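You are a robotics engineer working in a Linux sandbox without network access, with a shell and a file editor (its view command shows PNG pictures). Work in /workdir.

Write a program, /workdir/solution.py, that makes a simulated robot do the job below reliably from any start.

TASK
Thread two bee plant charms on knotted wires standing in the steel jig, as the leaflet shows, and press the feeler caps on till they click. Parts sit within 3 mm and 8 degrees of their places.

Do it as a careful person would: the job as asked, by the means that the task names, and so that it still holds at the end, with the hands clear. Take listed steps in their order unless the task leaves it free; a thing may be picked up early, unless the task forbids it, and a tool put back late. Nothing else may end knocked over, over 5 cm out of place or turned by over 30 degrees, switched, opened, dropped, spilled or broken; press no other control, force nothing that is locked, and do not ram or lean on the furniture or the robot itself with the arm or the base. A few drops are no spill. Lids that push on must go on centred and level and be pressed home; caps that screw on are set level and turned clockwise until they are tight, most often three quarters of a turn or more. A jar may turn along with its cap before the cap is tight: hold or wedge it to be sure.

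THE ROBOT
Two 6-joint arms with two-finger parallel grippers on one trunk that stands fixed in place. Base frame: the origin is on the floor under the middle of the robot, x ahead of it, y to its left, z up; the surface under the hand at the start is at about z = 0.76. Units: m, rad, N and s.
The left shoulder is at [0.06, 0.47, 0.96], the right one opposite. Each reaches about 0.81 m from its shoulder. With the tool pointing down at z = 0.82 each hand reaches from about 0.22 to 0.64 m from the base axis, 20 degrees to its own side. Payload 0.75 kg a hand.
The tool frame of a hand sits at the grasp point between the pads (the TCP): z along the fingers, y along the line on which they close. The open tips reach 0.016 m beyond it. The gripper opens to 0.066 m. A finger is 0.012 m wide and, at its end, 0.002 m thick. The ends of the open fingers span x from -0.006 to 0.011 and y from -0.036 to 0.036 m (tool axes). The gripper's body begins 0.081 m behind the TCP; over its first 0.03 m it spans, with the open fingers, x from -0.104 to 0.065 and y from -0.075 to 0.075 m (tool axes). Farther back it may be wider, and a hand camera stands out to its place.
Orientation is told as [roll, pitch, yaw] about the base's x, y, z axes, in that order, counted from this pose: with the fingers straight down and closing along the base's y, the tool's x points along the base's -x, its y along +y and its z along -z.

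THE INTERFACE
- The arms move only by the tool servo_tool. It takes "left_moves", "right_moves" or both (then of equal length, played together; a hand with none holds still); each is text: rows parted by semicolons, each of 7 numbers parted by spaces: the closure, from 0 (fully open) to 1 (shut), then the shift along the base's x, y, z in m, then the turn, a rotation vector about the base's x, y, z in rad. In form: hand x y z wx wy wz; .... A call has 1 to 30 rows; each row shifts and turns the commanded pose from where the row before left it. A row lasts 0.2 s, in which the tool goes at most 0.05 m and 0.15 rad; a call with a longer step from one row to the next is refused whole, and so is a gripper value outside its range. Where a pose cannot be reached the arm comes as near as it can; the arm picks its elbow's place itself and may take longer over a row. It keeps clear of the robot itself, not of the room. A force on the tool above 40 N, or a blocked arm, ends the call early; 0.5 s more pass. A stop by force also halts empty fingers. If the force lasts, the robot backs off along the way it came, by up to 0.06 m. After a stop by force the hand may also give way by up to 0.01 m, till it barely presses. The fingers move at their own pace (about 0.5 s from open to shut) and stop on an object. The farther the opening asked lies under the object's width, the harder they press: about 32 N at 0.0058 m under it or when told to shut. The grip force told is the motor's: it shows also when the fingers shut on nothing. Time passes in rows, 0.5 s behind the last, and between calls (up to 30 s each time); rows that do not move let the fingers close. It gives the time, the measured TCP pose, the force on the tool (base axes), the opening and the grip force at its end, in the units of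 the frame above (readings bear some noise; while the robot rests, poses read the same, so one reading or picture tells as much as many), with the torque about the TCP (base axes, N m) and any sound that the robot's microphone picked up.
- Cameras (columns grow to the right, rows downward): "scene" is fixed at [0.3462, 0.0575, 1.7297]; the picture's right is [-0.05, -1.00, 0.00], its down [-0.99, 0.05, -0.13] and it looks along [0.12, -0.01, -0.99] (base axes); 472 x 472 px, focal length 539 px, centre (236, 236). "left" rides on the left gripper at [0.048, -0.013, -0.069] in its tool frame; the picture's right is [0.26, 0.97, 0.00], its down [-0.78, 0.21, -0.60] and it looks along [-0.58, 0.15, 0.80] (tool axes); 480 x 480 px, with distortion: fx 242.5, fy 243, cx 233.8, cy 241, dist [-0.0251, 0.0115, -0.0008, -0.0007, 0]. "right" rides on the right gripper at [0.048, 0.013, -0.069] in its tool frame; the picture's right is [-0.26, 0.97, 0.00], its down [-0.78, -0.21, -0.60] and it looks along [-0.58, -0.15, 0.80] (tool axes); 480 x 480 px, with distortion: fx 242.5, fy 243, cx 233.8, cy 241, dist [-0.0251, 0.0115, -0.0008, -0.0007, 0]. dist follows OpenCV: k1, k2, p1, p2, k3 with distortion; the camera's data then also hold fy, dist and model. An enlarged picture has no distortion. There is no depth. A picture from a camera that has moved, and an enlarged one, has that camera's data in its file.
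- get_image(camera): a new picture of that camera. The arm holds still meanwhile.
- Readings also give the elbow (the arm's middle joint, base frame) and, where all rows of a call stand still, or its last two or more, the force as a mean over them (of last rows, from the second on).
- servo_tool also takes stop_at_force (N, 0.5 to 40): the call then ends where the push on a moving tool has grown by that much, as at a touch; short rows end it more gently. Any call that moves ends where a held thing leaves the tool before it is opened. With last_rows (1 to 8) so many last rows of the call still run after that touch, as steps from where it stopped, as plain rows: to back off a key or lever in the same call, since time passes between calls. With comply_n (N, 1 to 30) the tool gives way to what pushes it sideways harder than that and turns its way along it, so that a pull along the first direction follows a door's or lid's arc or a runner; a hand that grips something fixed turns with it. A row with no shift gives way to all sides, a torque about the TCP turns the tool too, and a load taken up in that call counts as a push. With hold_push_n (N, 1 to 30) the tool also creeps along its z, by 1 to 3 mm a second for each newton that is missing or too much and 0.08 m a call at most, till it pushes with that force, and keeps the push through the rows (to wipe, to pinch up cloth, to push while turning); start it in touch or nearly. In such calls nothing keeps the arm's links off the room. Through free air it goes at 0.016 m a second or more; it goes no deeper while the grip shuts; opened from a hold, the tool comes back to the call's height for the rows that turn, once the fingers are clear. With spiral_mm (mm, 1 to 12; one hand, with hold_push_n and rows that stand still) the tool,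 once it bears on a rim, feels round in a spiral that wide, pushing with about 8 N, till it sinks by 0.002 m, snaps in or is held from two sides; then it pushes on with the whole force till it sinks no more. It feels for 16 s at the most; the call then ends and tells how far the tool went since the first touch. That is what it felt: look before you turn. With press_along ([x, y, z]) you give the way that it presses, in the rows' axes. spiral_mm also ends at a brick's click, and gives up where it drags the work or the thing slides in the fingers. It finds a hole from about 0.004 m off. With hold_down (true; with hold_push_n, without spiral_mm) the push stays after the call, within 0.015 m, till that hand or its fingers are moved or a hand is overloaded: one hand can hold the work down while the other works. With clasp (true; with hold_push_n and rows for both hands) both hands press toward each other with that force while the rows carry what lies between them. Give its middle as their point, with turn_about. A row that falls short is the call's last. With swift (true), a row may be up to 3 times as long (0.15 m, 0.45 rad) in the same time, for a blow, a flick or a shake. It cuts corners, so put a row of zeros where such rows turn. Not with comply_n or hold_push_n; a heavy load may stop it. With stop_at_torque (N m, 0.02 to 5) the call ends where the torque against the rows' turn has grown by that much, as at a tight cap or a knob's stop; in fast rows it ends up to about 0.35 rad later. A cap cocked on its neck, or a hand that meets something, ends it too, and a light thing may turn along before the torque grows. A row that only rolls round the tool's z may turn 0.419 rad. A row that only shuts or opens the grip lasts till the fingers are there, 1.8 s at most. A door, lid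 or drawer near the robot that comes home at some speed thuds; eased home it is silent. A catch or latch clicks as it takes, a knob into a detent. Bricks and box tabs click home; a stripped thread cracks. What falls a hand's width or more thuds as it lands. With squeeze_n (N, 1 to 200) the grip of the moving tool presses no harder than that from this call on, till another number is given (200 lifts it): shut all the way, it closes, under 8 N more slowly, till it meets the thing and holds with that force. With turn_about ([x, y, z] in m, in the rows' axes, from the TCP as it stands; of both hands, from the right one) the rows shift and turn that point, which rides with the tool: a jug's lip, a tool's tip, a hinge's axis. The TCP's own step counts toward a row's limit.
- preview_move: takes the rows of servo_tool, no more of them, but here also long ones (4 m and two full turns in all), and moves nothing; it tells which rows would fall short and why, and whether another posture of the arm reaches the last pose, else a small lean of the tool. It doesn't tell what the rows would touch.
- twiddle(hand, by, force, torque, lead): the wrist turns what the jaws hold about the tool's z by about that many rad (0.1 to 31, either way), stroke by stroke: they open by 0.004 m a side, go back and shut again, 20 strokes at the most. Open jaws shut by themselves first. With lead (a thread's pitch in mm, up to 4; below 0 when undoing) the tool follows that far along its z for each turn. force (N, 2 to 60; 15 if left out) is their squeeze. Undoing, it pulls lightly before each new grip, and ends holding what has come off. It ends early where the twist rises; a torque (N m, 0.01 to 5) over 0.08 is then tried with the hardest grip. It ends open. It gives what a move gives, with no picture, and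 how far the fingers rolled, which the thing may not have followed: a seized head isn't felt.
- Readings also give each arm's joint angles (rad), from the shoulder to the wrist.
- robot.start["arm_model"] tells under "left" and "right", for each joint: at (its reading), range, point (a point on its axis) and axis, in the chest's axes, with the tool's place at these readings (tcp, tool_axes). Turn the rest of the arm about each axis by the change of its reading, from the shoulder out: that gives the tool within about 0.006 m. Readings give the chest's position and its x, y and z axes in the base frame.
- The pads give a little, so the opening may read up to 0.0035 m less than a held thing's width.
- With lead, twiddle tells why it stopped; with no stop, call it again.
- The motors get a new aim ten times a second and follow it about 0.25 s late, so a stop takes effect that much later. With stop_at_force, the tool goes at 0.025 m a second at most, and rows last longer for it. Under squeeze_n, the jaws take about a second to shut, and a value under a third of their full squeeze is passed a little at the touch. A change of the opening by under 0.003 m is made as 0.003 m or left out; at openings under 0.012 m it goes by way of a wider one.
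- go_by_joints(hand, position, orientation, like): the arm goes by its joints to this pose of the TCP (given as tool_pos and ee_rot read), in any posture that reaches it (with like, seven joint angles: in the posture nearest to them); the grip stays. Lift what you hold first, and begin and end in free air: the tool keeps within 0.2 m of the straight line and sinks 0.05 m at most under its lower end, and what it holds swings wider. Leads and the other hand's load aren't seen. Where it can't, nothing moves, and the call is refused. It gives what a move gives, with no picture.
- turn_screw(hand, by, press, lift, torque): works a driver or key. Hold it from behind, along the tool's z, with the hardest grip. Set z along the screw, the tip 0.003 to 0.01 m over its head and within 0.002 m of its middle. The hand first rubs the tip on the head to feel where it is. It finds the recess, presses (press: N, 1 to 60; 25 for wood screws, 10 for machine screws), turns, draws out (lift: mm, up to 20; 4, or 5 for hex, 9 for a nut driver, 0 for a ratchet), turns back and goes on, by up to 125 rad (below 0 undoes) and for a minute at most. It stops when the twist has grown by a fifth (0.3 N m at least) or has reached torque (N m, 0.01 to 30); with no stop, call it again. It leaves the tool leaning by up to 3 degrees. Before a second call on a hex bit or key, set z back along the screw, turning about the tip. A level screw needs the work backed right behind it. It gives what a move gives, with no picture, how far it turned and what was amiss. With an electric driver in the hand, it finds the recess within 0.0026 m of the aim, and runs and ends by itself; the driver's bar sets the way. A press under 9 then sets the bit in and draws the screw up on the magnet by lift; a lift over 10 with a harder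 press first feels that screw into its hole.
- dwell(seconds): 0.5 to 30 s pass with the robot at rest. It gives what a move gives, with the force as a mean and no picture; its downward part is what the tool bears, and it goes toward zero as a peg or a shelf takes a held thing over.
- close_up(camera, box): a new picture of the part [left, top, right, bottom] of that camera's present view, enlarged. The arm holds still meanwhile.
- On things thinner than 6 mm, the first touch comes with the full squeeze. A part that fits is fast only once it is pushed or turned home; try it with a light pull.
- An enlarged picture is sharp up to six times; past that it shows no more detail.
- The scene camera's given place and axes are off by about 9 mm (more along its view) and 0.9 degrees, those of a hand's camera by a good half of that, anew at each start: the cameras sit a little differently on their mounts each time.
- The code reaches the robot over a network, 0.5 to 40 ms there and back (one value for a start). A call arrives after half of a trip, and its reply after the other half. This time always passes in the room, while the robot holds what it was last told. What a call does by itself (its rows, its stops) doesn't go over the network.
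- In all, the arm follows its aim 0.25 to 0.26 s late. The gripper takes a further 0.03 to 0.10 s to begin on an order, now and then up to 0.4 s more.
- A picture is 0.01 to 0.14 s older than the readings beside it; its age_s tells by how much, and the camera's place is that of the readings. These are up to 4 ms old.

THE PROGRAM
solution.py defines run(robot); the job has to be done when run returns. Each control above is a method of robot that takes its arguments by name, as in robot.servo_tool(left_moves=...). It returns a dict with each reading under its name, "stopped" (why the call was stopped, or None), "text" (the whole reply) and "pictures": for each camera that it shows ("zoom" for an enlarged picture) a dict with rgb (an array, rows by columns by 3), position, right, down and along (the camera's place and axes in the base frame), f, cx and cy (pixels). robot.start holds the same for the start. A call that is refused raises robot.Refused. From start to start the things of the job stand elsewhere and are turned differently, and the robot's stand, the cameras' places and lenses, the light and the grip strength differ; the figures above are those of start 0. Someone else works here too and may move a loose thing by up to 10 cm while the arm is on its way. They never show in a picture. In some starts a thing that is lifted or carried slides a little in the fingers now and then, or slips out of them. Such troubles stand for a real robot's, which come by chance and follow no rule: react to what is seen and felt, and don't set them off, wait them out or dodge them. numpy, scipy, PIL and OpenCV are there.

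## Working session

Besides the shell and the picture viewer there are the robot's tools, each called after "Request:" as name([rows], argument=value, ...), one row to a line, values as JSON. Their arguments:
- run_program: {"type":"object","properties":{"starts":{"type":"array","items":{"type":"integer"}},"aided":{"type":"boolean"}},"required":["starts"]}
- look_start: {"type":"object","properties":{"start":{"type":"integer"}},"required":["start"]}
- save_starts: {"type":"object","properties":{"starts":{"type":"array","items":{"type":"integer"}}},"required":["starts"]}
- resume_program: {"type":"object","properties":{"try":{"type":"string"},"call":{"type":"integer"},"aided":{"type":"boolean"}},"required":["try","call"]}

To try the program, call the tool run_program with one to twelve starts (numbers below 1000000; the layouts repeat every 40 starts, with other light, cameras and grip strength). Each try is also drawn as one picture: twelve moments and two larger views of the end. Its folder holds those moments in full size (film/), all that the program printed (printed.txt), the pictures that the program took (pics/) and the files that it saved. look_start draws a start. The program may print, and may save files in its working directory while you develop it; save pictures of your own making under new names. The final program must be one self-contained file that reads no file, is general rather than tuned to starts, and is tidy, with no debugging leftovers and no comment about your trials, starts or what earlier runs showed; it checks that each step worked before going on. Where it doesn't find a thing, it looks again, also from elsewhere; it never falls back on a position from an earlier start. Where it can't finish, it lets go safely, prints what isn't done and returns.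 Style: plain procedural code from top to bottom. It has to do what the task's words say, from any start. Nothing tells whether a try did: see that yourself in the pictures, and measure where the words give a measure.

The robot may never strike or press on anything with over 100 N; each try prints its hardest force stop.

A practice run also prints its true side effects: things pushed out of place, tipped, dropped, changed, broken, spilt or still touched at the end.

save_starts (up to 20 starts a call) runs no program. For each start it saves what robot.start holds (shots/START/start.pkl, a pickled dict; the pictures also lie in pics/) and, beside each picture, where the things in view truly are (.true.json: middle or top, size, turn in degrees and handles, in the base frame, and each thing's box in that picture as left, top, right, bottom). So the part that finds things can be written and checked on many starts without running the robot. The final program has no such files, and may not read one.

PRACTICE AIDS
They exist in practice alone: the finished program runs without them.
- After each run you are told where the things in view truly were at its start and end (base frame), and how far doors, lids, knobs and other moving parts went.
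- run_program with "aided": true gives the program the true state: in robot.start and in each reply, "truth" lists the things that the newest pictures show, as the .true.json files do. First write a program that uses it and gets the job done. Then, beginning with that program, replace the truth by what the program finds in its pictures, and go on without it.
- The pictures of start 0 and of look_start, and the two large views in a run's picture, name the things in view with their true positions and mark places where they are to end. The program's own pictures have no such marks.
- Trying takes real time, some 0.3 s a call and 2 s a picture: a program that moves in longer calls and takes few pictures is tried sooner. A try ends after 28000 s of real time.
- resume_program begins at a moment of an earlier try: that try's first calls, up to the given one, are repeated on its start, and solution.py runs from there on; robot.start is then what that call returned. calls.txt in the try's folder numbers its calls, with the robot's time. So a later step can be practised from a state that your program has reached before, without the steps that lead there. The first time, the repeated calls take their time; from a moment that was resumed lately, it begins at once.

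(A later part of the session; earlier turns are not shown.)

```bash
cd /workdir; cat src/20_camera* src/25_shapes*
```

```text
# ---------------------------------------------------------------- pictures

def camera_frame(picture):
    left, _, right = np.linalg.svd(np.array([picture["right"], picture["down"], picture["along"]]).T)
    return frame(left @ right, np.array(picture["position"]) * 1e3)


def make_view(picture, pose):
    return dict(rgb=np.asarray(picture["rgb"], np.float32), pose=pose, f=picture["f"],
                centre=np.array([picture["cx"], picture["cy"]]) - 0.5)


def camera_pose(hand):
    return tool_pose(hand) @ ARM[hand]["mount"]


def project(view, points):
    local = carry(inverse(view["pose"]), points)
    return local[..., :2] / np.maximum(local[..., 2:], 1) * view["f"] + view["centre"]


def rays(view, pixels):
    """World directions through pixels, scaled to a depth of one."""
    flat = (np.asarray(pixels, float) - view["centre"]) / view["f"]
    return np.concatenate([flat, np.ones_like(flat[..., :1])], -1) @ view["pose"][:3, :3].T


def look(camera, at=None, span=60.0, slack=0.5):
    """An undistorted picture: the whole view, or about span mm across around a world point.

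    Its slack is how many mm things may show aside from where the camera's pose puts them.
    """
    whole = STATE["robot"].start["pictures"][camera]
    size, pose = whole["rgb"].shape[0], camera_pose(camera)
    middle, half = np.full(2, size / 2), size / 2
    if at is not None:
        local = carry(inverse(pose), at)
        half = np.clip(span / 2 / max(local[2], 1) * whole["f"], size / 12, size / 2)
        middle = np.clip(project(make_view(whole, pose), at), half, size - half)
    box = [float(edge) for edge in np.r_[middle - half, middle + half]]
    view = make_view(STATE["robot"].close_up(camera=camera, box=box)["pictures"]["zoom"], pose)
    view.update(camera=camera, slack=slack, slopes=tone_slopes(view["rgb"], 1.1),
                arms={hand: (ARM[hand]["joints"], ARM[hand]["opening"]) for hand in HANDS})
    keep(view)  #DEV
    return view


def sample(image, pixels):
    """Interpolates a grey or colour image; the border goes on outside it."""
    flat = np.float32(pixels).reshape(-1, pixels.shape[-2] if pixels.ndim > 2 else 1, 2)
    values = cv2.remap(image, flat, None, cv2.INTER_LINEAR, borderMode=cv2.BORDER_REPLICATE)
    return values.reshape(pixels.shape[:-1] + image.shape[2:])


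def in_picture(view, pixels, border=3):
    return ((pixels > border) & (pixels < len(view["rgb"]) - 1 - border)).all(-1)


def peak(scores, places):
    """Place and height of the highest score in each row, between the samples."""
    index, row = scores[:, 1:-1].argmax(1) + 1, np.arange(len(scores))
    before, top, after = scores[row, index - 1], scores[row, index], scores[row, index + 1]
    bend = np.clip((before - after) / (2 * (before - 2 * top + after) - 1e-9), -1, 1)
    return places[index] + bend * (places[1] - places[0]), top


def pixel_slopes(view, points, normals):
    """How many pixels each point moves along its picture normal for 1 mm along each world axis."""
    local = carry(inverse(view["pose"]), points)
    inward = -(normals * local[:, :2]).sum(1, keepdims=True) / local[:, 2:]
    return np.hstack([normals, inward]) @ view["pose"][:3, :3].T * view["f"] / local[:, 2:]


# ---------------------------------------------------------------- the board, and calibration on it

TABLE_HEIGHT = 760.0
# Tool places and attitudes (heading, lean, roll) for the left hand; the right hand mirrors them.
CALIBRATION_POSES = (
    (-130, 90, 250, -10, 0, 0), (-120, 130, 190, -5, 35, 0), (-150, 40, 180, -20, 15, 35), (-40, 190, 185, -85, 30, -10),
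    (-110, 220, 200, -60, -10, -30), (20, 120, 230, -50, 35, 130), (10, 90, 230, -35, 35, -130), (-60, 60, 190, -50, 25, 10))


def blueness(view):
    return cv2.GaussianBlur(view["rgb"][..., 2] - view["rgb"][..., 0], (0, 0), 0.7)


def find_board(pictures):
    """Rough pose of the board in the base frame, from its blue mat."""
    grid = np.stack(np.meshgrid(np.arange(200, 850, 5.0), np.arange(-500, 500, 5.0), [TABLE_HEIGHT + MAT_TOP]), -1)[:, :, 0]
    votes = np.zeros(grid.shape[:2], np.float32)
    for camera, picture in pictures.items():
        view = make_view(picture, camera_frame(picture))
        pixels = project(view, grid)
        blue, bright = sample(blueness(view), pixels) > 25, sample(view["rgb"].max(2), pixels) > 70
        votes += np.where(blue, 1, -0.5 * bright) * in_picture(view, pixels) * (1 if camera == "scene" else 0.3)
    best = (-np.inf, None)
    for yaw in np.radians(np.arange(-40, 41, 2)):
        local = np.abs(carry(spin(2, -yaw), grid[:91, :91] - grid[45, 45])[..., :2]) - MAT
        mat = np.where(local.max(-1) < 0, 1, -1.0 * (local.max(-1) < 25)).astype(np.float32)
        fit = cv2.filter2D(votes, -1, mat, borderType=cv2.BORDER_CONSTANT)
        if fit.max() > best[0]:
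            place = grid[np.unravel_index(fit.argmax(), fit.shape)]
            best = (fit.max(), shift(place - MAT_TOP * UP) @ spin(2, yaw))
    return best[1]


def board_edges():
    """Points on the edges of the mat and of the jig's top: place, direction, way to the blue side, on the mat."""
    rows = []
    for middle, half, height, way in ((0, MAT, MAT_TOP, -1), (JIG_MIDDLE, JIG, JIG_TOP, 1)):
        for across in (0, 1):
            out, along = np.eye(3)[across], np.eye(3)[1 - across]
            for side in (-1, 1):
                for run in np.arange(2, 2 * half[1 - across], 4.5) - half[1 - across]:
                    place = np.r_[middle + np.zeros(2), height] + out * side * half[across] + along * run
                    rows.append(np.r_[place, along, out * side * way, way < 0])
    rows = np.array(rows)
    return rows[:, :3], rows[:, 3:6], rows[:, 6:9], rows[:, 9] > 0


def rising_edge(image, usable, pixels, normals, reach):
    places = np.arange(-reach - 1.5, reach + 1.6, 0.5)
    line = pixels[:, None] + places[:, None] * normals[:, None]
    values = sample(image, line)
    rise = (values[:, 4:] - values[:, :-4]) * (in_picture(dict(rgb=image), line) & (sample(usable, line) > 0.9))[:, 2:-2]
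    return peak(rise, places[2:-2])


def fit_board(view, reaches):
    """Camera pose from the board's edges, with its covariance; None if too little of them shows."""
    view, start = dict(view), view["pose"]
    points, along, to_blue, on_mat = board_edges()
    blue, not_red = blueness(view), cv2.GaussianBlur(-view["rgb"][..., 0], (0, 0), 0.5)
    dark = (cv2.GaussianBlur(view["rgb"].max(2), (0, 0), 1) < 62) & (blue < 12)
    usable = 1 - cv2.dilate(np.float32(dark), np.ones((7, 7)))
    for reach in reaches:
        pixels = project(view, points)
        normals = unit(project(view, points + along * 0.1) - pixels)[:, ::-1] * [-1, 1]
        normals *= np.sign(((project(view, points + to_blue * 0.1) - pixels) * normals).sum(1))[:, None]
        gap, rise = rising_edge(blue, usable, pixels, normals, reach)
        good = (rise > np.where(on_mat, 35, 14)) & (on_mat | (reach < 15))
        good &= carry(inverse(view["pose"]), points)[:, 2] > 20
        if reach <= 3:
            sharper, rise = rising_edge(not_red, usable, pixels, normals, reach)
            good, gap = good & (rise > 10) & (np.abs(sharper - gap) < 1.2), sharper
        if good.sum() < 40:
            return None
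        seen, normals = (pixels + gap[:, None] * normals)[good], normals[good]
        for slack in (3, 3, 1, 1, 1, 1):
            miss = ((seen - project(view, points[good])) * normals).sum(1)
            slopes = pixel_slopes(view, points[good], normals)
            rows = -np.hstack([np.cross(points[good] - view["pose"][:3, 3], slopes), slopes])
            scale = max(0.4, 0.15 * reach) * slack
            weight = 1 / (1 + (miss / scale) ** 2) ** 2
            prior = np.diag(np.repeat([0.08, 15.0], 3) ** -2) * scale ** 2 * (10 if reach > 5 else 0.1)
            normal = rows.T @ (rows * weight[:, None]) + prior
            pull = rows.T @ (weight * miss) - prior @ twist_between(start, view["pose"])
            view["pose"] = nudged(view["pose"], np.linalg.solve(normal, pull))
    fitting = np.abs(miss) < 0.8
    if fitting.sum() < 40 or fitting.mean() < 0.7:
        return None
    return view["pose"], np.linalg.inv(normal) * 0.8 ** 2


def calibrate(hand, sightings, drawn_base, drawn_mount, pad_seen=None):
    """Fits joint offsets, the arm's base and the camera's mount to (joints, camera pose, covariance) sightings."""
    spread = np.r_[0.03, 0.03, 0.03, 0.05, 0.05, 0.08, 0.01, 0.01, 0.04, 20, 20, 6, 0.008, 0.008, 0.008, 5, 5, 5]
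    floor = np.diag(np.repeat([1.5e-3, 0.4], 3) ** 2)
    whiten = [np.linalg.inv(np.linalg.cholesky(covariance + floor)) for _, _, covariance in sightings]
    joints = np.array([sighting[0] for sighting in sightings])
    shoulder = shift(SHOULDER * [1, SIDE[hand], 1])

    def misses(scaled):
        values = scaled * spread
        ARM[hand].update(offsets=values[:6], mount=nudged(drawn_mount, values[12:]),
                         base=nudged(drawn_base @ shoulder, values[6:12]) @ inverse(shoulder))
        cameras = tool_pose(hand, joints) @ ARM[hand]["mount"]
        pad = np.zeros(3) if pad_seen is None else (carry(ARM[hand]["mount"], pad_seen) - PAD) / [0.15, 0.05, 0.25]
        return np.array([w @ twist_between(camera, seen[1]) for w, camera, seen in zip(whiten, cameras, sightings)]
                        + [np.r_[pad, 0, 0, 0]])

    scaled, trust = np.zeros(18), np.ones((len(sightings) + 1, 1))
    for _ in range(6):
        miss = misses(scaled)
        rows = np.array([((misses(scaled + step) - miss) * trust).ravel() for step in np.eye(18) * 1e-4]).T / 1e-4
        scaled -= np.linalg.solve(rows.T @ rows + np.eye(18), rows.T @ (miss * trust).ravel() + scaled)
        trust = 1 / np.sqrt(1 + (length(misses(scaled))[:, None] / 5) ** 2)
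    return length(misses(scaled))[:-1]


def find_pad(hand, views):
    """Where the middle of the pads lies in the camera's frame, from the outline of the fingers."""
    SHAPES["fingers"] = fingers_shape(ARM[hand]["opening"])
    aloft = shift(600 * UP)
    copies = [dict(view, pose=aloft @ ARM[hand]["mount"], arms={}, slack=0.01) for view in views]
    fit = refine("fingers", aloft @ shift(PAD), copies, (0.002, 0.002, 0.002, 2, 2, 2), reaches=(2.5, 2.5, 1.5, 1, 0.7, 0.7))
    log("pad", hand, fit["pose"][:3, 3] - 600 * UP - PAD, round(fit["score"], 2))  #DEV
    return carry(inverse(copies[0]["pose"]), fit["pose"][:3, 3])


def calibrate_arm(hand):
    """Looks at the board from several postures and fits the arm's true geometry. Returns the views."""
    side, drawn = SIDE[hand], (ARM[hand]["base"], ARM[hand]["mount"])
    views, sightings = [], []
    for x, y, z, heading, lean, roll in CALIBRATION_POSES:
        joints = joints_for(hand, pointing((x, y * side, z), heading * side, lean, roll * side))
        if np.isnan(joints[0]) or not travel(hand, joints):
            log("calibration pose left out", hand, x, y, z)  #DEV
            continue
        views.append(look(hand))
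        fit = fit_board(views[-1], (30, 20, 12, 6, 3, 2) if len(sightings) < 4 else (12, 6, 3, 2))
        if fit:
            sightings.append((ARM[hand]["joints"], *fit))
            calibrate(hand, sightings, *drawn)
    sightings = []
    for view in views:
        view["pose"] = tool_pose(hand, view["arms"][hand][0]) @ ARM[hand]["mount"]
        fit = fit_board(view, (12, 6, 3, 2))
        if fit:
            sightings.append((view["arms"][hand][0], *fit))
            view["pose"] = fit[0]
    miss = calibrate(hand, sightings, *drawn, find_pad(hand, views)) if sightings else np.zeros(0)
    log("calibrated", hand, len(views), miss.round(1), (ARM[hand]["offsets"] * 1e3).round(0), twist_between(drawn[1], ARM[hand]["mount"]) * [1e3, 1e3, 1e3, 1, 1, 1])  #DEV
    return views if (miss < 8).sum() >= 4 else None


def wake(robot):
    """Takes the first readings and a first guess at where the board and the cameras are."""
    STATE.clear()
    STATE.update(robot=robot, things=[], capped=[], heard="", jig=shift([*JIG_MIDDLE, 0]))
    pictures = robot.start["pictures"]
    base = inverse(find_board(pictures))
    for hand in HANDS:
        ARM[hand] = dict(base=base, offsets=np.zeros(6), closure=0.0, held=None, sweep=[], play=PLAY.copy(),
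                         unsure=np.array([np.diag([0, (share * play) ** 2]) for play, share in zip(PLAY, (0.3, 0.1, 0.1, 0.2, 0.15, 0.2))]))
    take_readings(robot.start)
    for hand in HANDS:
        settle_aim(hand)
        ARM[hand]["mount"] = inverse(links(hand, ARM[hand]["joints"])[2]) @ camera_frame(pictures[hand])


# ---------------------------------------------------------------- places to look from

def effort(hand, joints):
    """How far postures are from the present one, with a surcharge near the ends of the joints' ranges."""
    room = np.minimum(joints - JOINT_LOW, JOINT_HIGH - joints)
    return np.abs(joints - ARM[hand]["joints"]) @ [1, 1, 1, 0.4, 0.5, 0.3] + 8 * np.maximum(0.2 - room, 0).sum(-1)


def viewpoints(hand, at, size, distances, elevations, count=14000):
    """Random free postures from which neither arm hides a thing of some size from a hand's camera, and the cameras' places."""
    arm, other, draw = ARM[hand], ARM[OTHER[hand]], lambda low, high: RNG.uniform(low, high, count)
    distance, aside = draw(*distances), np.radians(draw(-4, 42))
    sight = shift(at) @ spin(2, draw(-np.pi, np.pi)) @ spin(1, np.radians(90 + draw(*elevations)))
    tools = (sight @ shift(-np.outer(distance, UP)) @ spin(2, RNG.vonmises(0, 1.0, count)) @ spin(1, aside)
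             @ shift(-arm["mount"][:3, 3]))
    joints = joints_for(hand, tools)
    fingers = np.array(finger_balls(arm["opening"]))
    offsets = fingers[:, :3] - arm["mount"][:3, 3]
    toward = np.c_[-np.sin(aside), np.zeros(count), np.cos(aside)]
    ahead, local = toward @ offsets.T, toward @ arm["mount"][:3, :3]
    off_line = np.sqrt(np.maximum(length(offsets) ** 2 - ahead ** 2, 0)) - fingers[:, 3]
    usable = ~np.isnan(joints[:, 0]) & (off_line > ahead / distance[:, None] * size / 2).all(1)
    usable &= np.arctan(np.abs(local[:, :2]).max(1) / local[:, 2]) + 0.65 * size / distance < 0.76
    joints, cameras = joints[usable], (tools[usable] @ arm["mount"])[:, :3, 3]
    if len(joints):
        centres, radii = arm_balls(OTHER[hand], other["joints"], other["opening"])
        line = at + (cameras - at)[:, None] * np.linspace(0.15, 0.9, 16)[:, None]
        usable = gaps(line, np.zeros(1), boxes(centres[radii > 9], 0, radii[radii > 9])).min(1) > 5
        usable &= clearance(hand, joints, arm["opening"], obstacles(hand)) > 12
        joints, cameras = joints[usable], cameras[usable]
    return joints, cameras


def place_camera(hand, marks, size, distances, elevations, dislike, without):
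    """Brings a hand's camera to where it sees some world points. dislike() is a cost for the side that it looks from."""
    at, other = marks.mean(0), OTHER[hand]
    shape_fingers(hand, 66)
    joints, cameras = viewpoints(hand, at, size, distances, elevations)
    cost = 0.25 * effort(hand, joints) + length(cameras - at) / 100 + dislike(unit(cameras - at))
    solids = screens(dict(camera=hand, arms={other: (ARM[other]["joints"], ARM[other]["opening"])}), without)
    choices = np.argsort(cost)[:500]
    cost = cost[choices] + [6 * hidden(cameras[choice], marks, solids).any(1).mean() for choice in choices]
    return any(travel(hand, joints[choice]) for choice in choices[np.argsort(cost)[:24:6]])


# ---------------------------------------------------------------- the parts' shapes

ORDER = ("wire", "tail", "body", "collar", "wings", "head", "cap")
ROUND = ORDER[:4]  # parts that may sit at any turn about the wire
# Height of each part's origin in the finished charm.
SEATS = dict(wire=135.3, tail=73.4, body=89.4, collar=104.3, wings=112.3, head=122.3, cap=133.6)
# Each part has its own frame: origin in the middle of its bead, z along the hole. The finished
# charm has every part's axes parallel to the world's. Profiles list (z, radius) from the bottom up.
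PROFILES = {
    "tail": ((-5, 2.3), (-4.15, 3.3), (-2.45, 4.7), (-0.75, 5.5), (0.9, 5.95), (3.35, 6.0), (5, 4.45)),
    "body": ((-11, 2.85), (-10, 4.15), (-8, 5.35), (-4.95, 6.5), (-3.15, 6.9), (0, 7.07), (2.1, 6.95), (4.45, 6.65),
             (8, 5.35), (10, 4.15), (11, 2.85)),
    "collar": ((-3.9, 3.6), (-3.3, 5.4), (-2, 6.35), (0, 6.75), (2, 6.35), (3.3, 5.4), (3.9, 3.6)),
    "wings": ((-4.05, 3.9), (-3.55, 4.5), (3.55, 4.5), (4.05, 3.9)),
    "head": ((-6.03, 2.6), (-5.7, 3.8), (-5, 4.9), (-3.5, 6.08), (-1.8, 6.63), (0, 6.76), (1.8, 6.63), (3.5, 6.08),
             (5, 4.9), (5.7, 3.8), (6.03, 2.6)),
    "cap": ((-5.25, 3.96), (-3.7, 5.47), (3.3, 5.47), (5.25, 3.45)),
}
BLADE = np.array([(4.65, -1.9), (4.65, 2.5), (12.3, 8.9), (18.3, 11.8), (24.95, 10.35), (27.55, 4.55), (24.75, -2.25),
                  (18.3, -5.8), (10.45, -5.4)])
FEELER = np.array([7.5, 16.3])
MOUTH = 1.87  # radius of a hole at the bead's face
HOLES, COUNTERSINK = (35.0, -35.0), 2.6  # the holes lie along the jig's y
WIRE, KNOT = 121.0, (-71.8, -66.9)  # the wire's frame lies at its top
# How an outline's inside differs from its outside in (brightness, warmth); zeros stand for any way.
DARK, LIGHT, WARM, COLD, ANY = (-1.0, 0.3), (1.0, 0.0), (0.0, 0.8), (-0.7, -0.3), (0.0, 0.0)


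def turned(profile, count=36):
    angles = np.linspace(0, 2 * np.pi, count, endpoint=False)
    return np.vstack([np.c_[radius * np.cos(angles), radius * np.sin(angles), np.full(count, z)] for z, radius in profile])


def ball(centre, radius, count=20):
    return centre + turned([(radius * np.sin(a), radius * np.cos(a)) for a in np.linspace(-1.4, 1.4, count // 2)], count)


def planes_of(points, margin=0.0):
    """The faces of a convex solid as rows (outward normal, offset), moved outward by a margin."""
    return np.unique(ConvexHull(points).equations.round(2), axis=0) - [0, 0, 0, margin]


def blade(side, inset, thickness):
    sides = unit(np.roll(BLADE, -1, 0) - BLADE)
    corners = BLADE + inset * (sides - np.roll(sides, 1, 0)) / np.abs(np.linalg.det(np.stack([sides, np.roll(sides, 1, 0)], 1)))[:, None]
    return np.array([(x, y * side, z) for y, z in corners for x in (-thickness / 2, thickness / 2)])


def make_shape(kind):
    """A part as convex pieces with their contrasts and weights, the solids that hide things, and balls that fill it."""
    if kind == "wire":
        knot = [(z, 2.7) for z in KNOT]
        return dict(pieces=[(turned([(0, 0.7), (-WIRE, 0.7)], 12), ANY, 1), (turned(knot), ANY, 1)], solids=[planes_of(turned(knot, 12))],
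                    balls=np.array([(0, 0, z, 1.5) for z in np.linspace(-WIRE + 1.5, 0, 21)] + [(0, 0, np.mean(KNOT), 3.5)]))
    if kind == "jig":
        top = np.array([(x * JIG[0], y * JIG[1], JIG_TOP) for x in (-1, 1) for y in (-1, 1)])
        pieces = [(top, ANY, 1)] + [(turned([(JIG_TOP, COUNTERSINK)]) + [0, y, 0], ANY, 2) for y in HOLES]
        return dict(pieces=pieces, solids=[], balls=np.c_[top * 0.6 + 0.4 * JIG_TOP * UP, np.full(4, 25)])
    profile = np.array(PROFILES[kind])
    (bottom, _), (top, _), radius = profile[0], profile[-1], profile[:, 1].max()
    pieces = [(turned(profile), dict(tail=DARK, head=DARK, wings=ANY).get(kind, WARM), 1)]
    pieces += [(turned([(z, MOUTH)], 24), ANY, 2) for z in (bottom, top)[:1 if kind == "cap" else 2]]
    solids = [planes_of(turned(profile, 12), -0.05)]
    balls = [(0, 0, z, min(radius, top)) for z in np.unique([min(bottom + radius, 0), 0, max(top - radius, 0)])]
    if radius > top + 1:
        balls += [(*place, top) for place in turned([(0, radius - top)], 6)]
    if kind in ("tail", "wings", "cap"):
        pieces += [(turned([crease]), ANY, 0.6) for crease in dict(tail=profile[-2:], wings=profile[::3], cap=profile)[kind]]
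    if kind == "body":
        bands = ((0, 4, WARM), (3, 5, COLD), (4, 7, WARM), (6, 8, COLD), (7, 11, WARM))
        pieces[:1] = [(turned(profile[first:last]), contrast, 1) for first, last, contrast in bands]
    for side in (1, -1):
        if kind == "head":
            pieces.append((carry(spin(2, np.pi + side * 0.48) @ shift([6.85, 0, 0.9]) @ spin(1, np.pi / 2 - 0.1),
                                 turned([(0, 1.57), (0.4, 1.0)], 12)), LIGHT, 3))
        if kind == "cap":
            pieces.append((ball(np.r_[0, FEELER * [side, 1]], 1.5), DARK, 2))
            solids.append(planes_of(ball(np.r_[0, FEELER * [side, 1]], 1.4, 8)))
            balls += [(0, side * y, z, size) for y, z, size in ((1.6, 6.5, 1), (2.3, 9, 1), (3.3, 11.5, 1), (5, 14, 1), (*FEELER, 1.7))]
        if kind == "wings":
            pieces += [(blade(side, 0, 0.5), DARK, 0.6), (blade(side, 0.85, 0.02), LIGHT, 0.6)]
            balls += [(0, side * y, z, 1.5) for y, z in np.vstack([BLADE, (BLADE + np.roll(BLADE, 1, 0)) / 2, BLADE / 2 + [8, 1.5]]) * 0.94 + [1, 0.2]]
    return dict(pieces=pieces, solids=solids, balls=np.array(balls, float))


SHAPES = {kind: make_shape(kind) for kind in (*PROFILES, "wire", "jig")}


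def load_balls(kind, pose):
    balls = SHAPES[kind]["balls"]
    return np.c_[carry(pose, balls[:, :3]), balls[:, 3]]


def thing_boxes(thing):
    balls = load_balls(thing["kind"], thing["pose"])
    return boxes(balls[:, :3], 0, balls[:, 3] + thing.get("doubt", 0))


def finger_points(opening, side, depths):
    sections = [(depth, finger_section(depth, opening)) for depth in depths]
    return np.array([(x, side * y, TIP - depth) for depth, (low, high, inner, outer) in sections
                     for x in (low, high) for y in (inner, outer)])


def fingers_shape(opening):
    fingers = [finger_points(opening, side, (0, 34)) - PAD for side in (1, -1)]
    return dict(pieces=[(points, DARK, 1) for points in fingers], solids=[planes_of(points, -0.1) for points in fingers],
                balls=np.array([(0, side * opening / 2, -10, 12) for side in (1, -1)]))


def moved_planes(pose, planes):
    normals = planes[:, :3] @ pose[:3, :3].T
    return np.c_[normals, planes[:, 3] - normals @ pose[:3, 3]]


def screens(view, without=()):
    """The solids that may hide something in a view: bench, fingers and parts."""
    found = [np.c_[np.vstack([np.eye(3), -np.eye(3)]), np.r_[-box[:3], box[:3]] - np.tile(box[3:6], 2)] for box in bench()[1:5]]
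    found[1][2, 3] += 0.5  # so that the jig doesn't hide its own top
    for hand, (joints, opening) in view["arms"].items():
        own = hand == view["camera"]
        tool = view["pose"] @ inverse(ARM[hand]["mount"]) if own else tool_pose(hand, joints)
        found += [moved_planes(tool, planes_of(finger_points(opening, side, depths), 0.25 if own else 0.7))
                  for side in (1, -1) for depths in ((0, 34), (34, 55, 85))]
    for thing in STATE["things"]:
        if all(thing is not skip for skip in without):
            found += [moved_planes(thing["pose"], planes) for planes in SHAPES[thing["kind"]]["solids"]]
    return found


def hidden(eye, points, solids):
    """Which points lie behind or in a solid, seen from the eye; one column for each solid."""
    planes, firsts = np.float32(np.vstack(solids)), np.cumsum([0] + [len(planes) for planes in solids[:-1]])
    start, end = planes @ np.float32([*eye, 1]), np.float32(points) @ planes[:, :3].T + planes[:, 3]
    share = start / (start - end + 1e-9)
    enter = np.maximum.reduceat(np.where(start > 0, np.where(end < 0, share, 2), 0), firsts, 1)
    return enter < np.minimum.reduceat(np.where((start <= 0) & (end > 0), share, 1), firsts, 1)
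```

```bash
cd /workdir; cat src/30_fit*
```

```text
# ---------------------------------------------------------------- fitting shapes to pictures

CHANCE, SURE = 0.3, 0.55  # the edge scores that clutter reaches, and from which a fit is believed


def scale_at(view, point):
    """Pixels to the millimetre."""
    return view["f"] / max(carry(inverse(view["pose"]), point)[2], 10)


def tone_slopes(rgb, blur):
    """Slopes of brightness and warmth along the rows, then down the columns."""
    logs = np.log(cv2.GaussianBlur(rgb, (0, 0), blur) + 10)
    tones = logs @ np.float32([[0.33, 0.5], [0.33, 0.5], [0.33, -1]])
    return np.dstack([cv2.Sobel(tones, -1, 1, 0, scale=0.125), cv2.Sobel(tones, -1, 0, 1, scale=0.125)])


def edge_strength(slopes, normals, contrast):
    """How strong an edge with these outward normals and this contrast is."""
    across = slopes[..., :2] * normals[..., :1] + slopes[..., 2:] * normals[..., 1:]
    along = slopes[..., 2:] * normals[..., :1] - slopes[..., :2] * normals[..., 1:]
    signed = -(across * contrast).sum(-1) - 1.2 * np.abs((along * contrast).sum(-1))
    return np.maximum(np.where(np.any(contrast, -1), signed, 0.7 * (length(across) - 1.2 * length(along))), 0)


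def near_screens(view, kind, pose, without, reach):
    """Those screens of a view that come near a part."""
    balls = load_balls(kind, pose)
    solids = screens(view, without)
    grown = [planes - [0, 0, 0, reach + balls[:, 3].max()] for planes in solids]
    return [planes for planes, near in zip(solids, hidden(view["pose"][:3, 3], balls[:, :3], grown).any(0)) if near]


def outline(view, shape, pose, solids, spacing):
    """The visible outline: world points, pixels, outward normals in the picture, and the piece of each."""
    rows, seen_from = [], inverse(view["pose"]) @ pose
    for number, (points, _, _) in enumerate(shape["pieces"]):
        local = carry(seen_from, points)
        flat = local[:, :2] * (max(seen_from[2, 3], 10) / np.maximum(local[:, 2:], 10))
        loop = cv2.convexHull(np.float32(flat), returnPoints=False)[:, 0]
        ahead = np.r_[loop[1:], loop[0]]
        sides = flat[ahead] - flat[loop]
        lengths = np.hypot(*sides.T) + 1e-9
        run = np.cumsum(lengths)
        at = np.arange(spacing / 2, run[-1], spacing)
        side = np.searchsorted(run, at)
        share = ((run[side] - at) / lengths[side])[:, None]
        rows.append(np.hstack([points[loop[side]] * share + points[ahead[side]] * (1 - share),
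                               sides[side, ::-1] * [1, -1] / lengths[side, None], np.full((len(at), 1), number)]))
    rows = np.vstack(rows)
    points = carry(pose, rows[:, :3])
    pixels = project(view, points)
    solids = solids + [moved_planes(pose, planes) for planes in shape["solids"]]
    shown = in_picture(view, pixels) & ~hidden(view["pose"][:3, 3], points, solids).any(1)
    return points[shown], pixels[shown], rows[shown, 3:5], rows[shown, 5].astype(int)


def edge_maps(view, at, half, contrasts, slack):
    """Edge scores around a point at 3 px/mm, for each contrast and 16 directions, spread by slack mm."""
    step, size = scale_at(view, at) / 3, int(6 * half)
    corner = project(view, at) - step * size / 2
    grid = corner + step * np.stack(np.meshgrid(np.arange(size), np.arange(size)), -1)
    slopes = tone_slopes(sample(cv2.GaussianBlur(view["rgb"], (0, 0), 0.4 * step), grid), 0.5)
    maps = []
    for contrast in contrasts:
        for angle in np.arange(16) * np.pi / 8:
            strength = edge_strength(slopes, np.float32([np.cos(angle), np.sin(angle)]), np.float32(contrast))
            score = strength / (strength + 0.04)
            for _ in range(int(3 * slack)):
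                score = np.maximum(score, cv2.dilate(score, np.ones((3, 3))) * (1 - 0.12 / slack))
            maps.append(score - cv2.blur(score, (31, 31)) * 0.5 - CHANCE / 2)
    return np.array(maps), corner, step


def search(kind, guesses, views, reach, without, rounds):
    """The best poses of a part near some guesses at one place, and the best guess of each tilt. Shifts go up to reach."""
    shape, at = SHAPES[kind], guesses[0][:3, 3]
    contrasts = sorted({contrast for _, contrast, _ in shape["pieces"]})
    layers = np.array([16 * contrasts.index(contrast) for _, contrast, _ in shape["pieces"]])
    weights = np.array([weight for _, _, weight in shape["pieces"]], np.float32)
    shifts = np.stack(np.meshgrid(*[np.linspace(-far, far, 2 * int(far / 0.7) + 1) for far in reach]), -1).reshape(-1, 3)
    half = max(length(points).max() for points, _, _ in shape["pieces"]) + 1.5 * length(reach) + 6
    tables = []
    for view in views:
        maps, corner, step = edge_maps(view, at, half, contrasts, 1.2)
        moves = np.round((project(view, at + shifts) - project(view, at)) / step / 2) @ [2, 2 * maps.shape[2]]
        moves, which = np.unique(moves.astype(int), return_inverse=True)
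        tables.append((view, near_screens(view, kind, guesses[0], without, 20), maps, corner, step, moves, which))

    def tried(pose):
        pose, total = frame(pose[:3, :3], at), -0.3 * length(shifts / (np.array(reach) + 0.1)) ** 2
        for view, solids, maps, corner, step, moves, which in tables:
            _, pixels, normals, pieces = outline(view, shape, pose, solids, 1.0)
            layer = layers[pieces] + np.round(np.arctan2(normals[:, 1], normals[:, 0]) * 8 / np.pi).astype(int) % 16
            places = np.round((pixels - corner) / step).astype(int) @ [1, maps.shape[2]] + layer * maps[0].size
            total = total + (weights[pieces] @ maps.take(places[:, None] + moves, mode="clip"))[which]
        return total.max(), shift(shifts[total.argmax()]) @ pose

    found = sorted((tried(guess) for guess in guesses), key=lambda trial: -trial[0])
    by_tilt = {round(pose[2, 2], 1): pose for _, pose in found[::-1]}
    for count, spread in rounds:
        found = sorted(found, key=lambda trial: -trial[0])[:count]
        for number in range(len(found)):
            for _ in range(12 if spread else 0):
                trial = tried(nudged(found[number][1], np.r_[RNG.normal(0, spread, 3), 0, 0, 0]))
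                found[number] = max(found[number], trial, key=lambda trial: trial[0])
    return [pose for _, pose in found] + list(by_tilt.values())


def refine(kind, pose, views, spread=(0.15, 0.15, 0.15, 3, 3, 3), without=(), reaches=(1.2, 1.2, 0.8, 0.8, 0.5, 0.35, 0.35)):
    """Draws a part's outline onto the nearest edges. Each view may be off by its slack.

    Returns the pose, the mean edge score in all and in each view, how much outline each view shows, the
    evidence over chance in all and for each piece, and the views' offsets.
    """
    shape, start, offsets = SHAPES[kind], pose, np.zeros((len(views), 2))
    contrasts, weights = (np.array([piece[column] for piece in shape["pieces"]]) for column in (1, 2))
    solids = [near_screens(view, kind, pose, without, 3) for view in views]
    prior = np.r_[spread, np.repeat([view["slack"] for view in views], 2)] ** -2.0
    for reach in reaches:
        rows, gaps_seen, trust, scores, counts, owners = [], [], [], [], [], []
        for number, view in enumerate(views):
            points, pixels, normals, pieces = outline(view, shape, pose, solids[number], 0.4)
            if len(points) == 0:
                continue
            scale, places = scale_at(view, pose[:3, 3]), np.linspace(-reach, reach, 25)
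            line = pixels[:, None] + scale * (offsets[number] + places[:, None] * normals[:, None])
            strength = edge_strength(sample(view["slopes"], line), normals[:, None], contrasts[pieces, None])
            gap, best = peak(np.sqrt(strength) * np.exp(-0.7 * (places / reach) ** 2), places)
            slopes = pixel_slopes(view, points, normals) / scale
            rows.append(np.hstack([np.cross(points - pose[:3, 3], slopes), slopes, np.kron(np.eye(len(views))[number], normals)]))
            gaps_seen.append(gap)
            trust.append(weights[pieces] * best ** 2 / (best ** 2 + 0.02))
            nearby = strength[:, np.abs(places) <= max(0.15, 1 / scale)].max(1)
            scores.append(nearby / (nearby + 0.012))
            counts.append(weights[pieces] * 0.4)
            owners.append(np.c_[pieces, np.full(len(pieces), number)])
        if not rows:
            nothing = np.zeros(len(views))
            return dict(pose=start, score=0.0, evidence=0.0, offsets=offsets, shown=nothing, scores=nothing, pieces=0 * weights)
        rows, gap, trust, scores, counts, owners = (np.concatenate(part) for part in (rows, gaps_seen, trust, scores, counts, owners))
        change, so_far = np.zeros(len(prior)), np.r_[twist_between(start, pose), offsets.ravel()]
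        for width in (1.0, 0.5, 0.35, 0.35):
            weight = trust / (1 + ((gap - rows @ change) / (width * reach)) ** 2) ** 2 / 0.4 ** 2
            normal = rows.T @ (rows * weight[:, None]) + np.diag(prior)
            change = np.linalg.solve(normal, rows.T @ (weight * gap) - prior * so_far)
        pose, offsets = nudged(pose, change[:6]), offsets + change[6:].reshape(-1, 2)
    shown = np.bincount(owners[:, 1], counts, len(views))
    return dict(pose=pose, score=scores @ counts / counts.sum(), evidence=(scores - CHANCE) @ counts, offsets=offsets,
                shown=shown, scores=np.bincount(owners[:, 1], scores * counts, len(views)) / (shown + 1),
                pieces=np.bincount(owners[:, 0], (scores - CHANCE) * counts, len(weights)))


def believed(fit, evidence=60):
    return fit["score"] > SURE and fit["evidence"] > evidence


def borne_out(fit, score):
    """Whether each view that should show a fair length of the outline does so."""
    return ((fit["scores"] > score) | (fit["shown"] < 7)).all()


def shown_by_all(fit, shown):
    """Whether every view shows some mm of the outline clearly."""
    return (fit["scores"] > SURE).all() and (fit["shown"] > shown).all()


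def best_fit(fits):
    return max(fits, key=lambda fit: fit["evidence"])


def resting_turns(kind):
    """The ways in which a part may stand or lie."""
    tilts, steps = {"wings": ((0, 20, 90, 110, 180, -20, -90, -110), 12), "cap": ((0, 80, 105, 130, -80, -105, -130), 9),
                    "tail": ((0, 60, 100, 180, -60, -100), 6), "head": ((0, 90, 180, -90), 6)}.get(kind, ((0, 90), 8))
    turns = [spin(2, yaw) @ spin(1, np.radians(tilt)) for tilt in tilts
             for yaw in np.arange(steps if tilt % 180 or kind in ("wings", "cap") else 1) * np.pi / steps]
    return [turn @ spin(2, angle) for turn in turns for angle in np.arange(12 if kind == "head" else 1) * np.pi / 6]


def identify(kind, place, views, reach, without, upright):
    """The pose of a part that is near a place, upright or else turned in any way."""
    def best_of(poses):
        return best_fit(refine(kind, pose, views, without=without) for pose in poses)

    guesses = [shift(place) @ turn for turn in resting_turns(kind) if turn[2, 2] > 0.99 or not upright]
    fit = best_of(search(kind, guesses, views, reach, without, ((4, 0.1),) if upright else ((12, 0.15), (4, 0.07))))
    spins = 24 if kind in ("head", "cap") else 1
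    spun = [fit["pose"] @ spin(2, angle) @ spin(0, flip) for angle in np.arange(spins) * np.pi / 12 for flip in (0, np.pi)]
    return best_fit([fit, best_of(search(kind, spun, views, (1.5, 1.5, 1.5), without, ((6, 0.07),)))])


def refit(thing, views, reach, turn, pose=None):
    """The pose of a thing that may have shifted by up to reach, and turned by about turn, from its last or a given pose."""
    kind, pose = thing["kind"], thing["pose"] if pose is None else pose
    if kind == "wire":
        guesses, spread = [shift(place) @ pose for place in ring_places(reach, 1.2)], (turn / 4, turn / 4, 0.001, reach, reach, reach)
    else:
        turns = [nudged(pose, np.r_[way * turn, 0, 0, 0]) for way in np.vstack([np.eye(3), -np.eye(3)]) if turn > 0.12]
        guesses = [pose] + search(kind, [pose] + turns, views, (reach,) * 3, [thing], ((1 + len(turns) // 2, turn / 1.5),))
        spread = (turn,) * 3 + (reach / 2,) * 3
    fit = best_fit(refine(kind, guess, views, spread, [thing]) for guess in guesses)
    if kind in ROUND:
        fit["pose"] = fit["pose"] @ spin(2, -yaw_of(inverse(pose) @ fit["pose"]))
    mark(views, kind, fit); log("  refit", kind, show(fit["pose"]), twist_between(pose, fit["pose"]) * [57, 57, 57, 1, 1, 1], fit["scores"], round(fit["evidence"]))  #DEV
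    return fit


def ring_places(reach, spacing):
    """Level shifts that cover a disc."""
    return np.vstack([np.zeros(3)] + [turned([(0, ring * spacing)], 6 * ring) for ring in range(1, round(reach / spacing) + 1)])


def wire_aside(wire, view, reach):
    """The level direction across a view, and how far along it a standing wire's foot and top show from where they were."""
    pose, places = wire["pose"], np.arange(-reach - 3, reach + 3.1, 0.2)
    across = unit(np.cross(UP, view["pose"][:3, 3] - pose[:3, 3]))
    ends = np.stack(np.meshgrid(np.arange(-2.4, 2.5, 0.4), np.arange(-reach, reach + 0.1, 0.2)), -1).reshape(-1, 2)
    points, _, normals, _ = outline(view, SHAPES["wire"], pose, near_screens(view, "wire", pose, [wire], 3), 0.5)
    if len(points) == 0:
        return across, np.zeros(2)
    pixels = project(view, points[:, None] + places[:, None] * across)
    strength = edge_strength(sample(view["slopes"], pixels), normals[:, None], np.zeros(2)) * in_picture(view, pixels)
    down = -carry(inverse(pose), points)[:, 2] / (WIRE - 25)
    columns = np.round((ends @ [down, 1 - down] - places[0]) / 0.2).astype(int).clip(0, len(places) - 1)
    total = (strength / (strength + 0.012))[np.arange(len(points)), columns].sum(1) - ((ends / [1.5, reach / 2]) ** 2).sum(1)
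    return across, ends[total.argmax()]


def fit_wire(wire, views, reach):
    """The pose of a standing wire whose top may have leant over by up to reach since it was last seen."""
    across, aside = (np.array(column) for column in zip(*[wire_aside(wire, view, reach) for view in views]))
    foot, top = np.linalg.solve(across.T @ across + 0.01 * np.eye(3), across.T @ aside).T
    guess = nudged(wire["pose"], np.r_[np.cross(UP, top - foot) / (WIRE - 25), top])
    fit = best_fit(refine("wire", guess @ shift(rise * UP), views, (0.008, 0.008, 0.001, 1, 1, 0.7), [wire], (0.8, 0.6, 0.4, 0.3))
                   for rise in (0, -1.3, 1.3, -2.6, 2.6, 3.9))
    mark(views, "wire", fit); log("  wire", show(fit["pose"]), fit["scores"], fit["shown"], round(fit["evidence"]))  #DEV
    return fit


def fit_jig(views, reach):
    """The pose of the jig, which may have slid by up to reach since it was last seen."""
    guesses = [STATE["jig"] @ spin(2, angle) for angle in np.arange(-reach, reach + 0.1, 2) / 100]
    guesses = [STATE["jig"]] + search("jig", guesses, views, (reach, reach, 0), (), ((3, 0),))
    fit = best_fit(refine("jig", guess, views, (1e-4, 1e-4, 0.03, 2, 2, 0.3)) for guess in guesses)
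    mark(views, "jig", fit); log("  jig", show(fit["pose"]), fit["scores"], round(fit["evidence"]))  #DEV
    return fit


def aligned(view, holder):
    """The view with its camera moved so that the other hand's fingers show where that hand's joints put them."""
    SHAPES["fingers"] = fingers_shape(ARM[holder]["opening"])
    pads, bare = tool_pose(holder) @ shift(PAD), dict(view, slack=0.01, arms={view["camera"]: view["arms"][view["camera"]]})
    guesses = [pads] + search("fingers", [pads], [bare], (3.5, 3.5, 3.5), (), ())
    fit = best_fit(refine("fingers", guess, [bare], (1e-3,) * 3 + (1.5,) * 3) for guess in guesses)
    moved = fit["pose"][:3, 3] - pads[:3, 3]
    sight = unit(pads[:3, 3] - view["pose"][:3, 3])
    moved -= sight * (moved @ sight)
    log("  aligned", moved, round(fit["score"], 2), round(fit["evidence"]))  #DEV
    if fit["evidence"] < 8:
        return dict(view, slack=1.2)
    realign(view, shift(-moved) @ view["pose"])  #DEV
    return dict(view, pose=shift(-moved) @ view["pose"], slack=0.25 if fit["score"] > 0.5 else 0.8)
```

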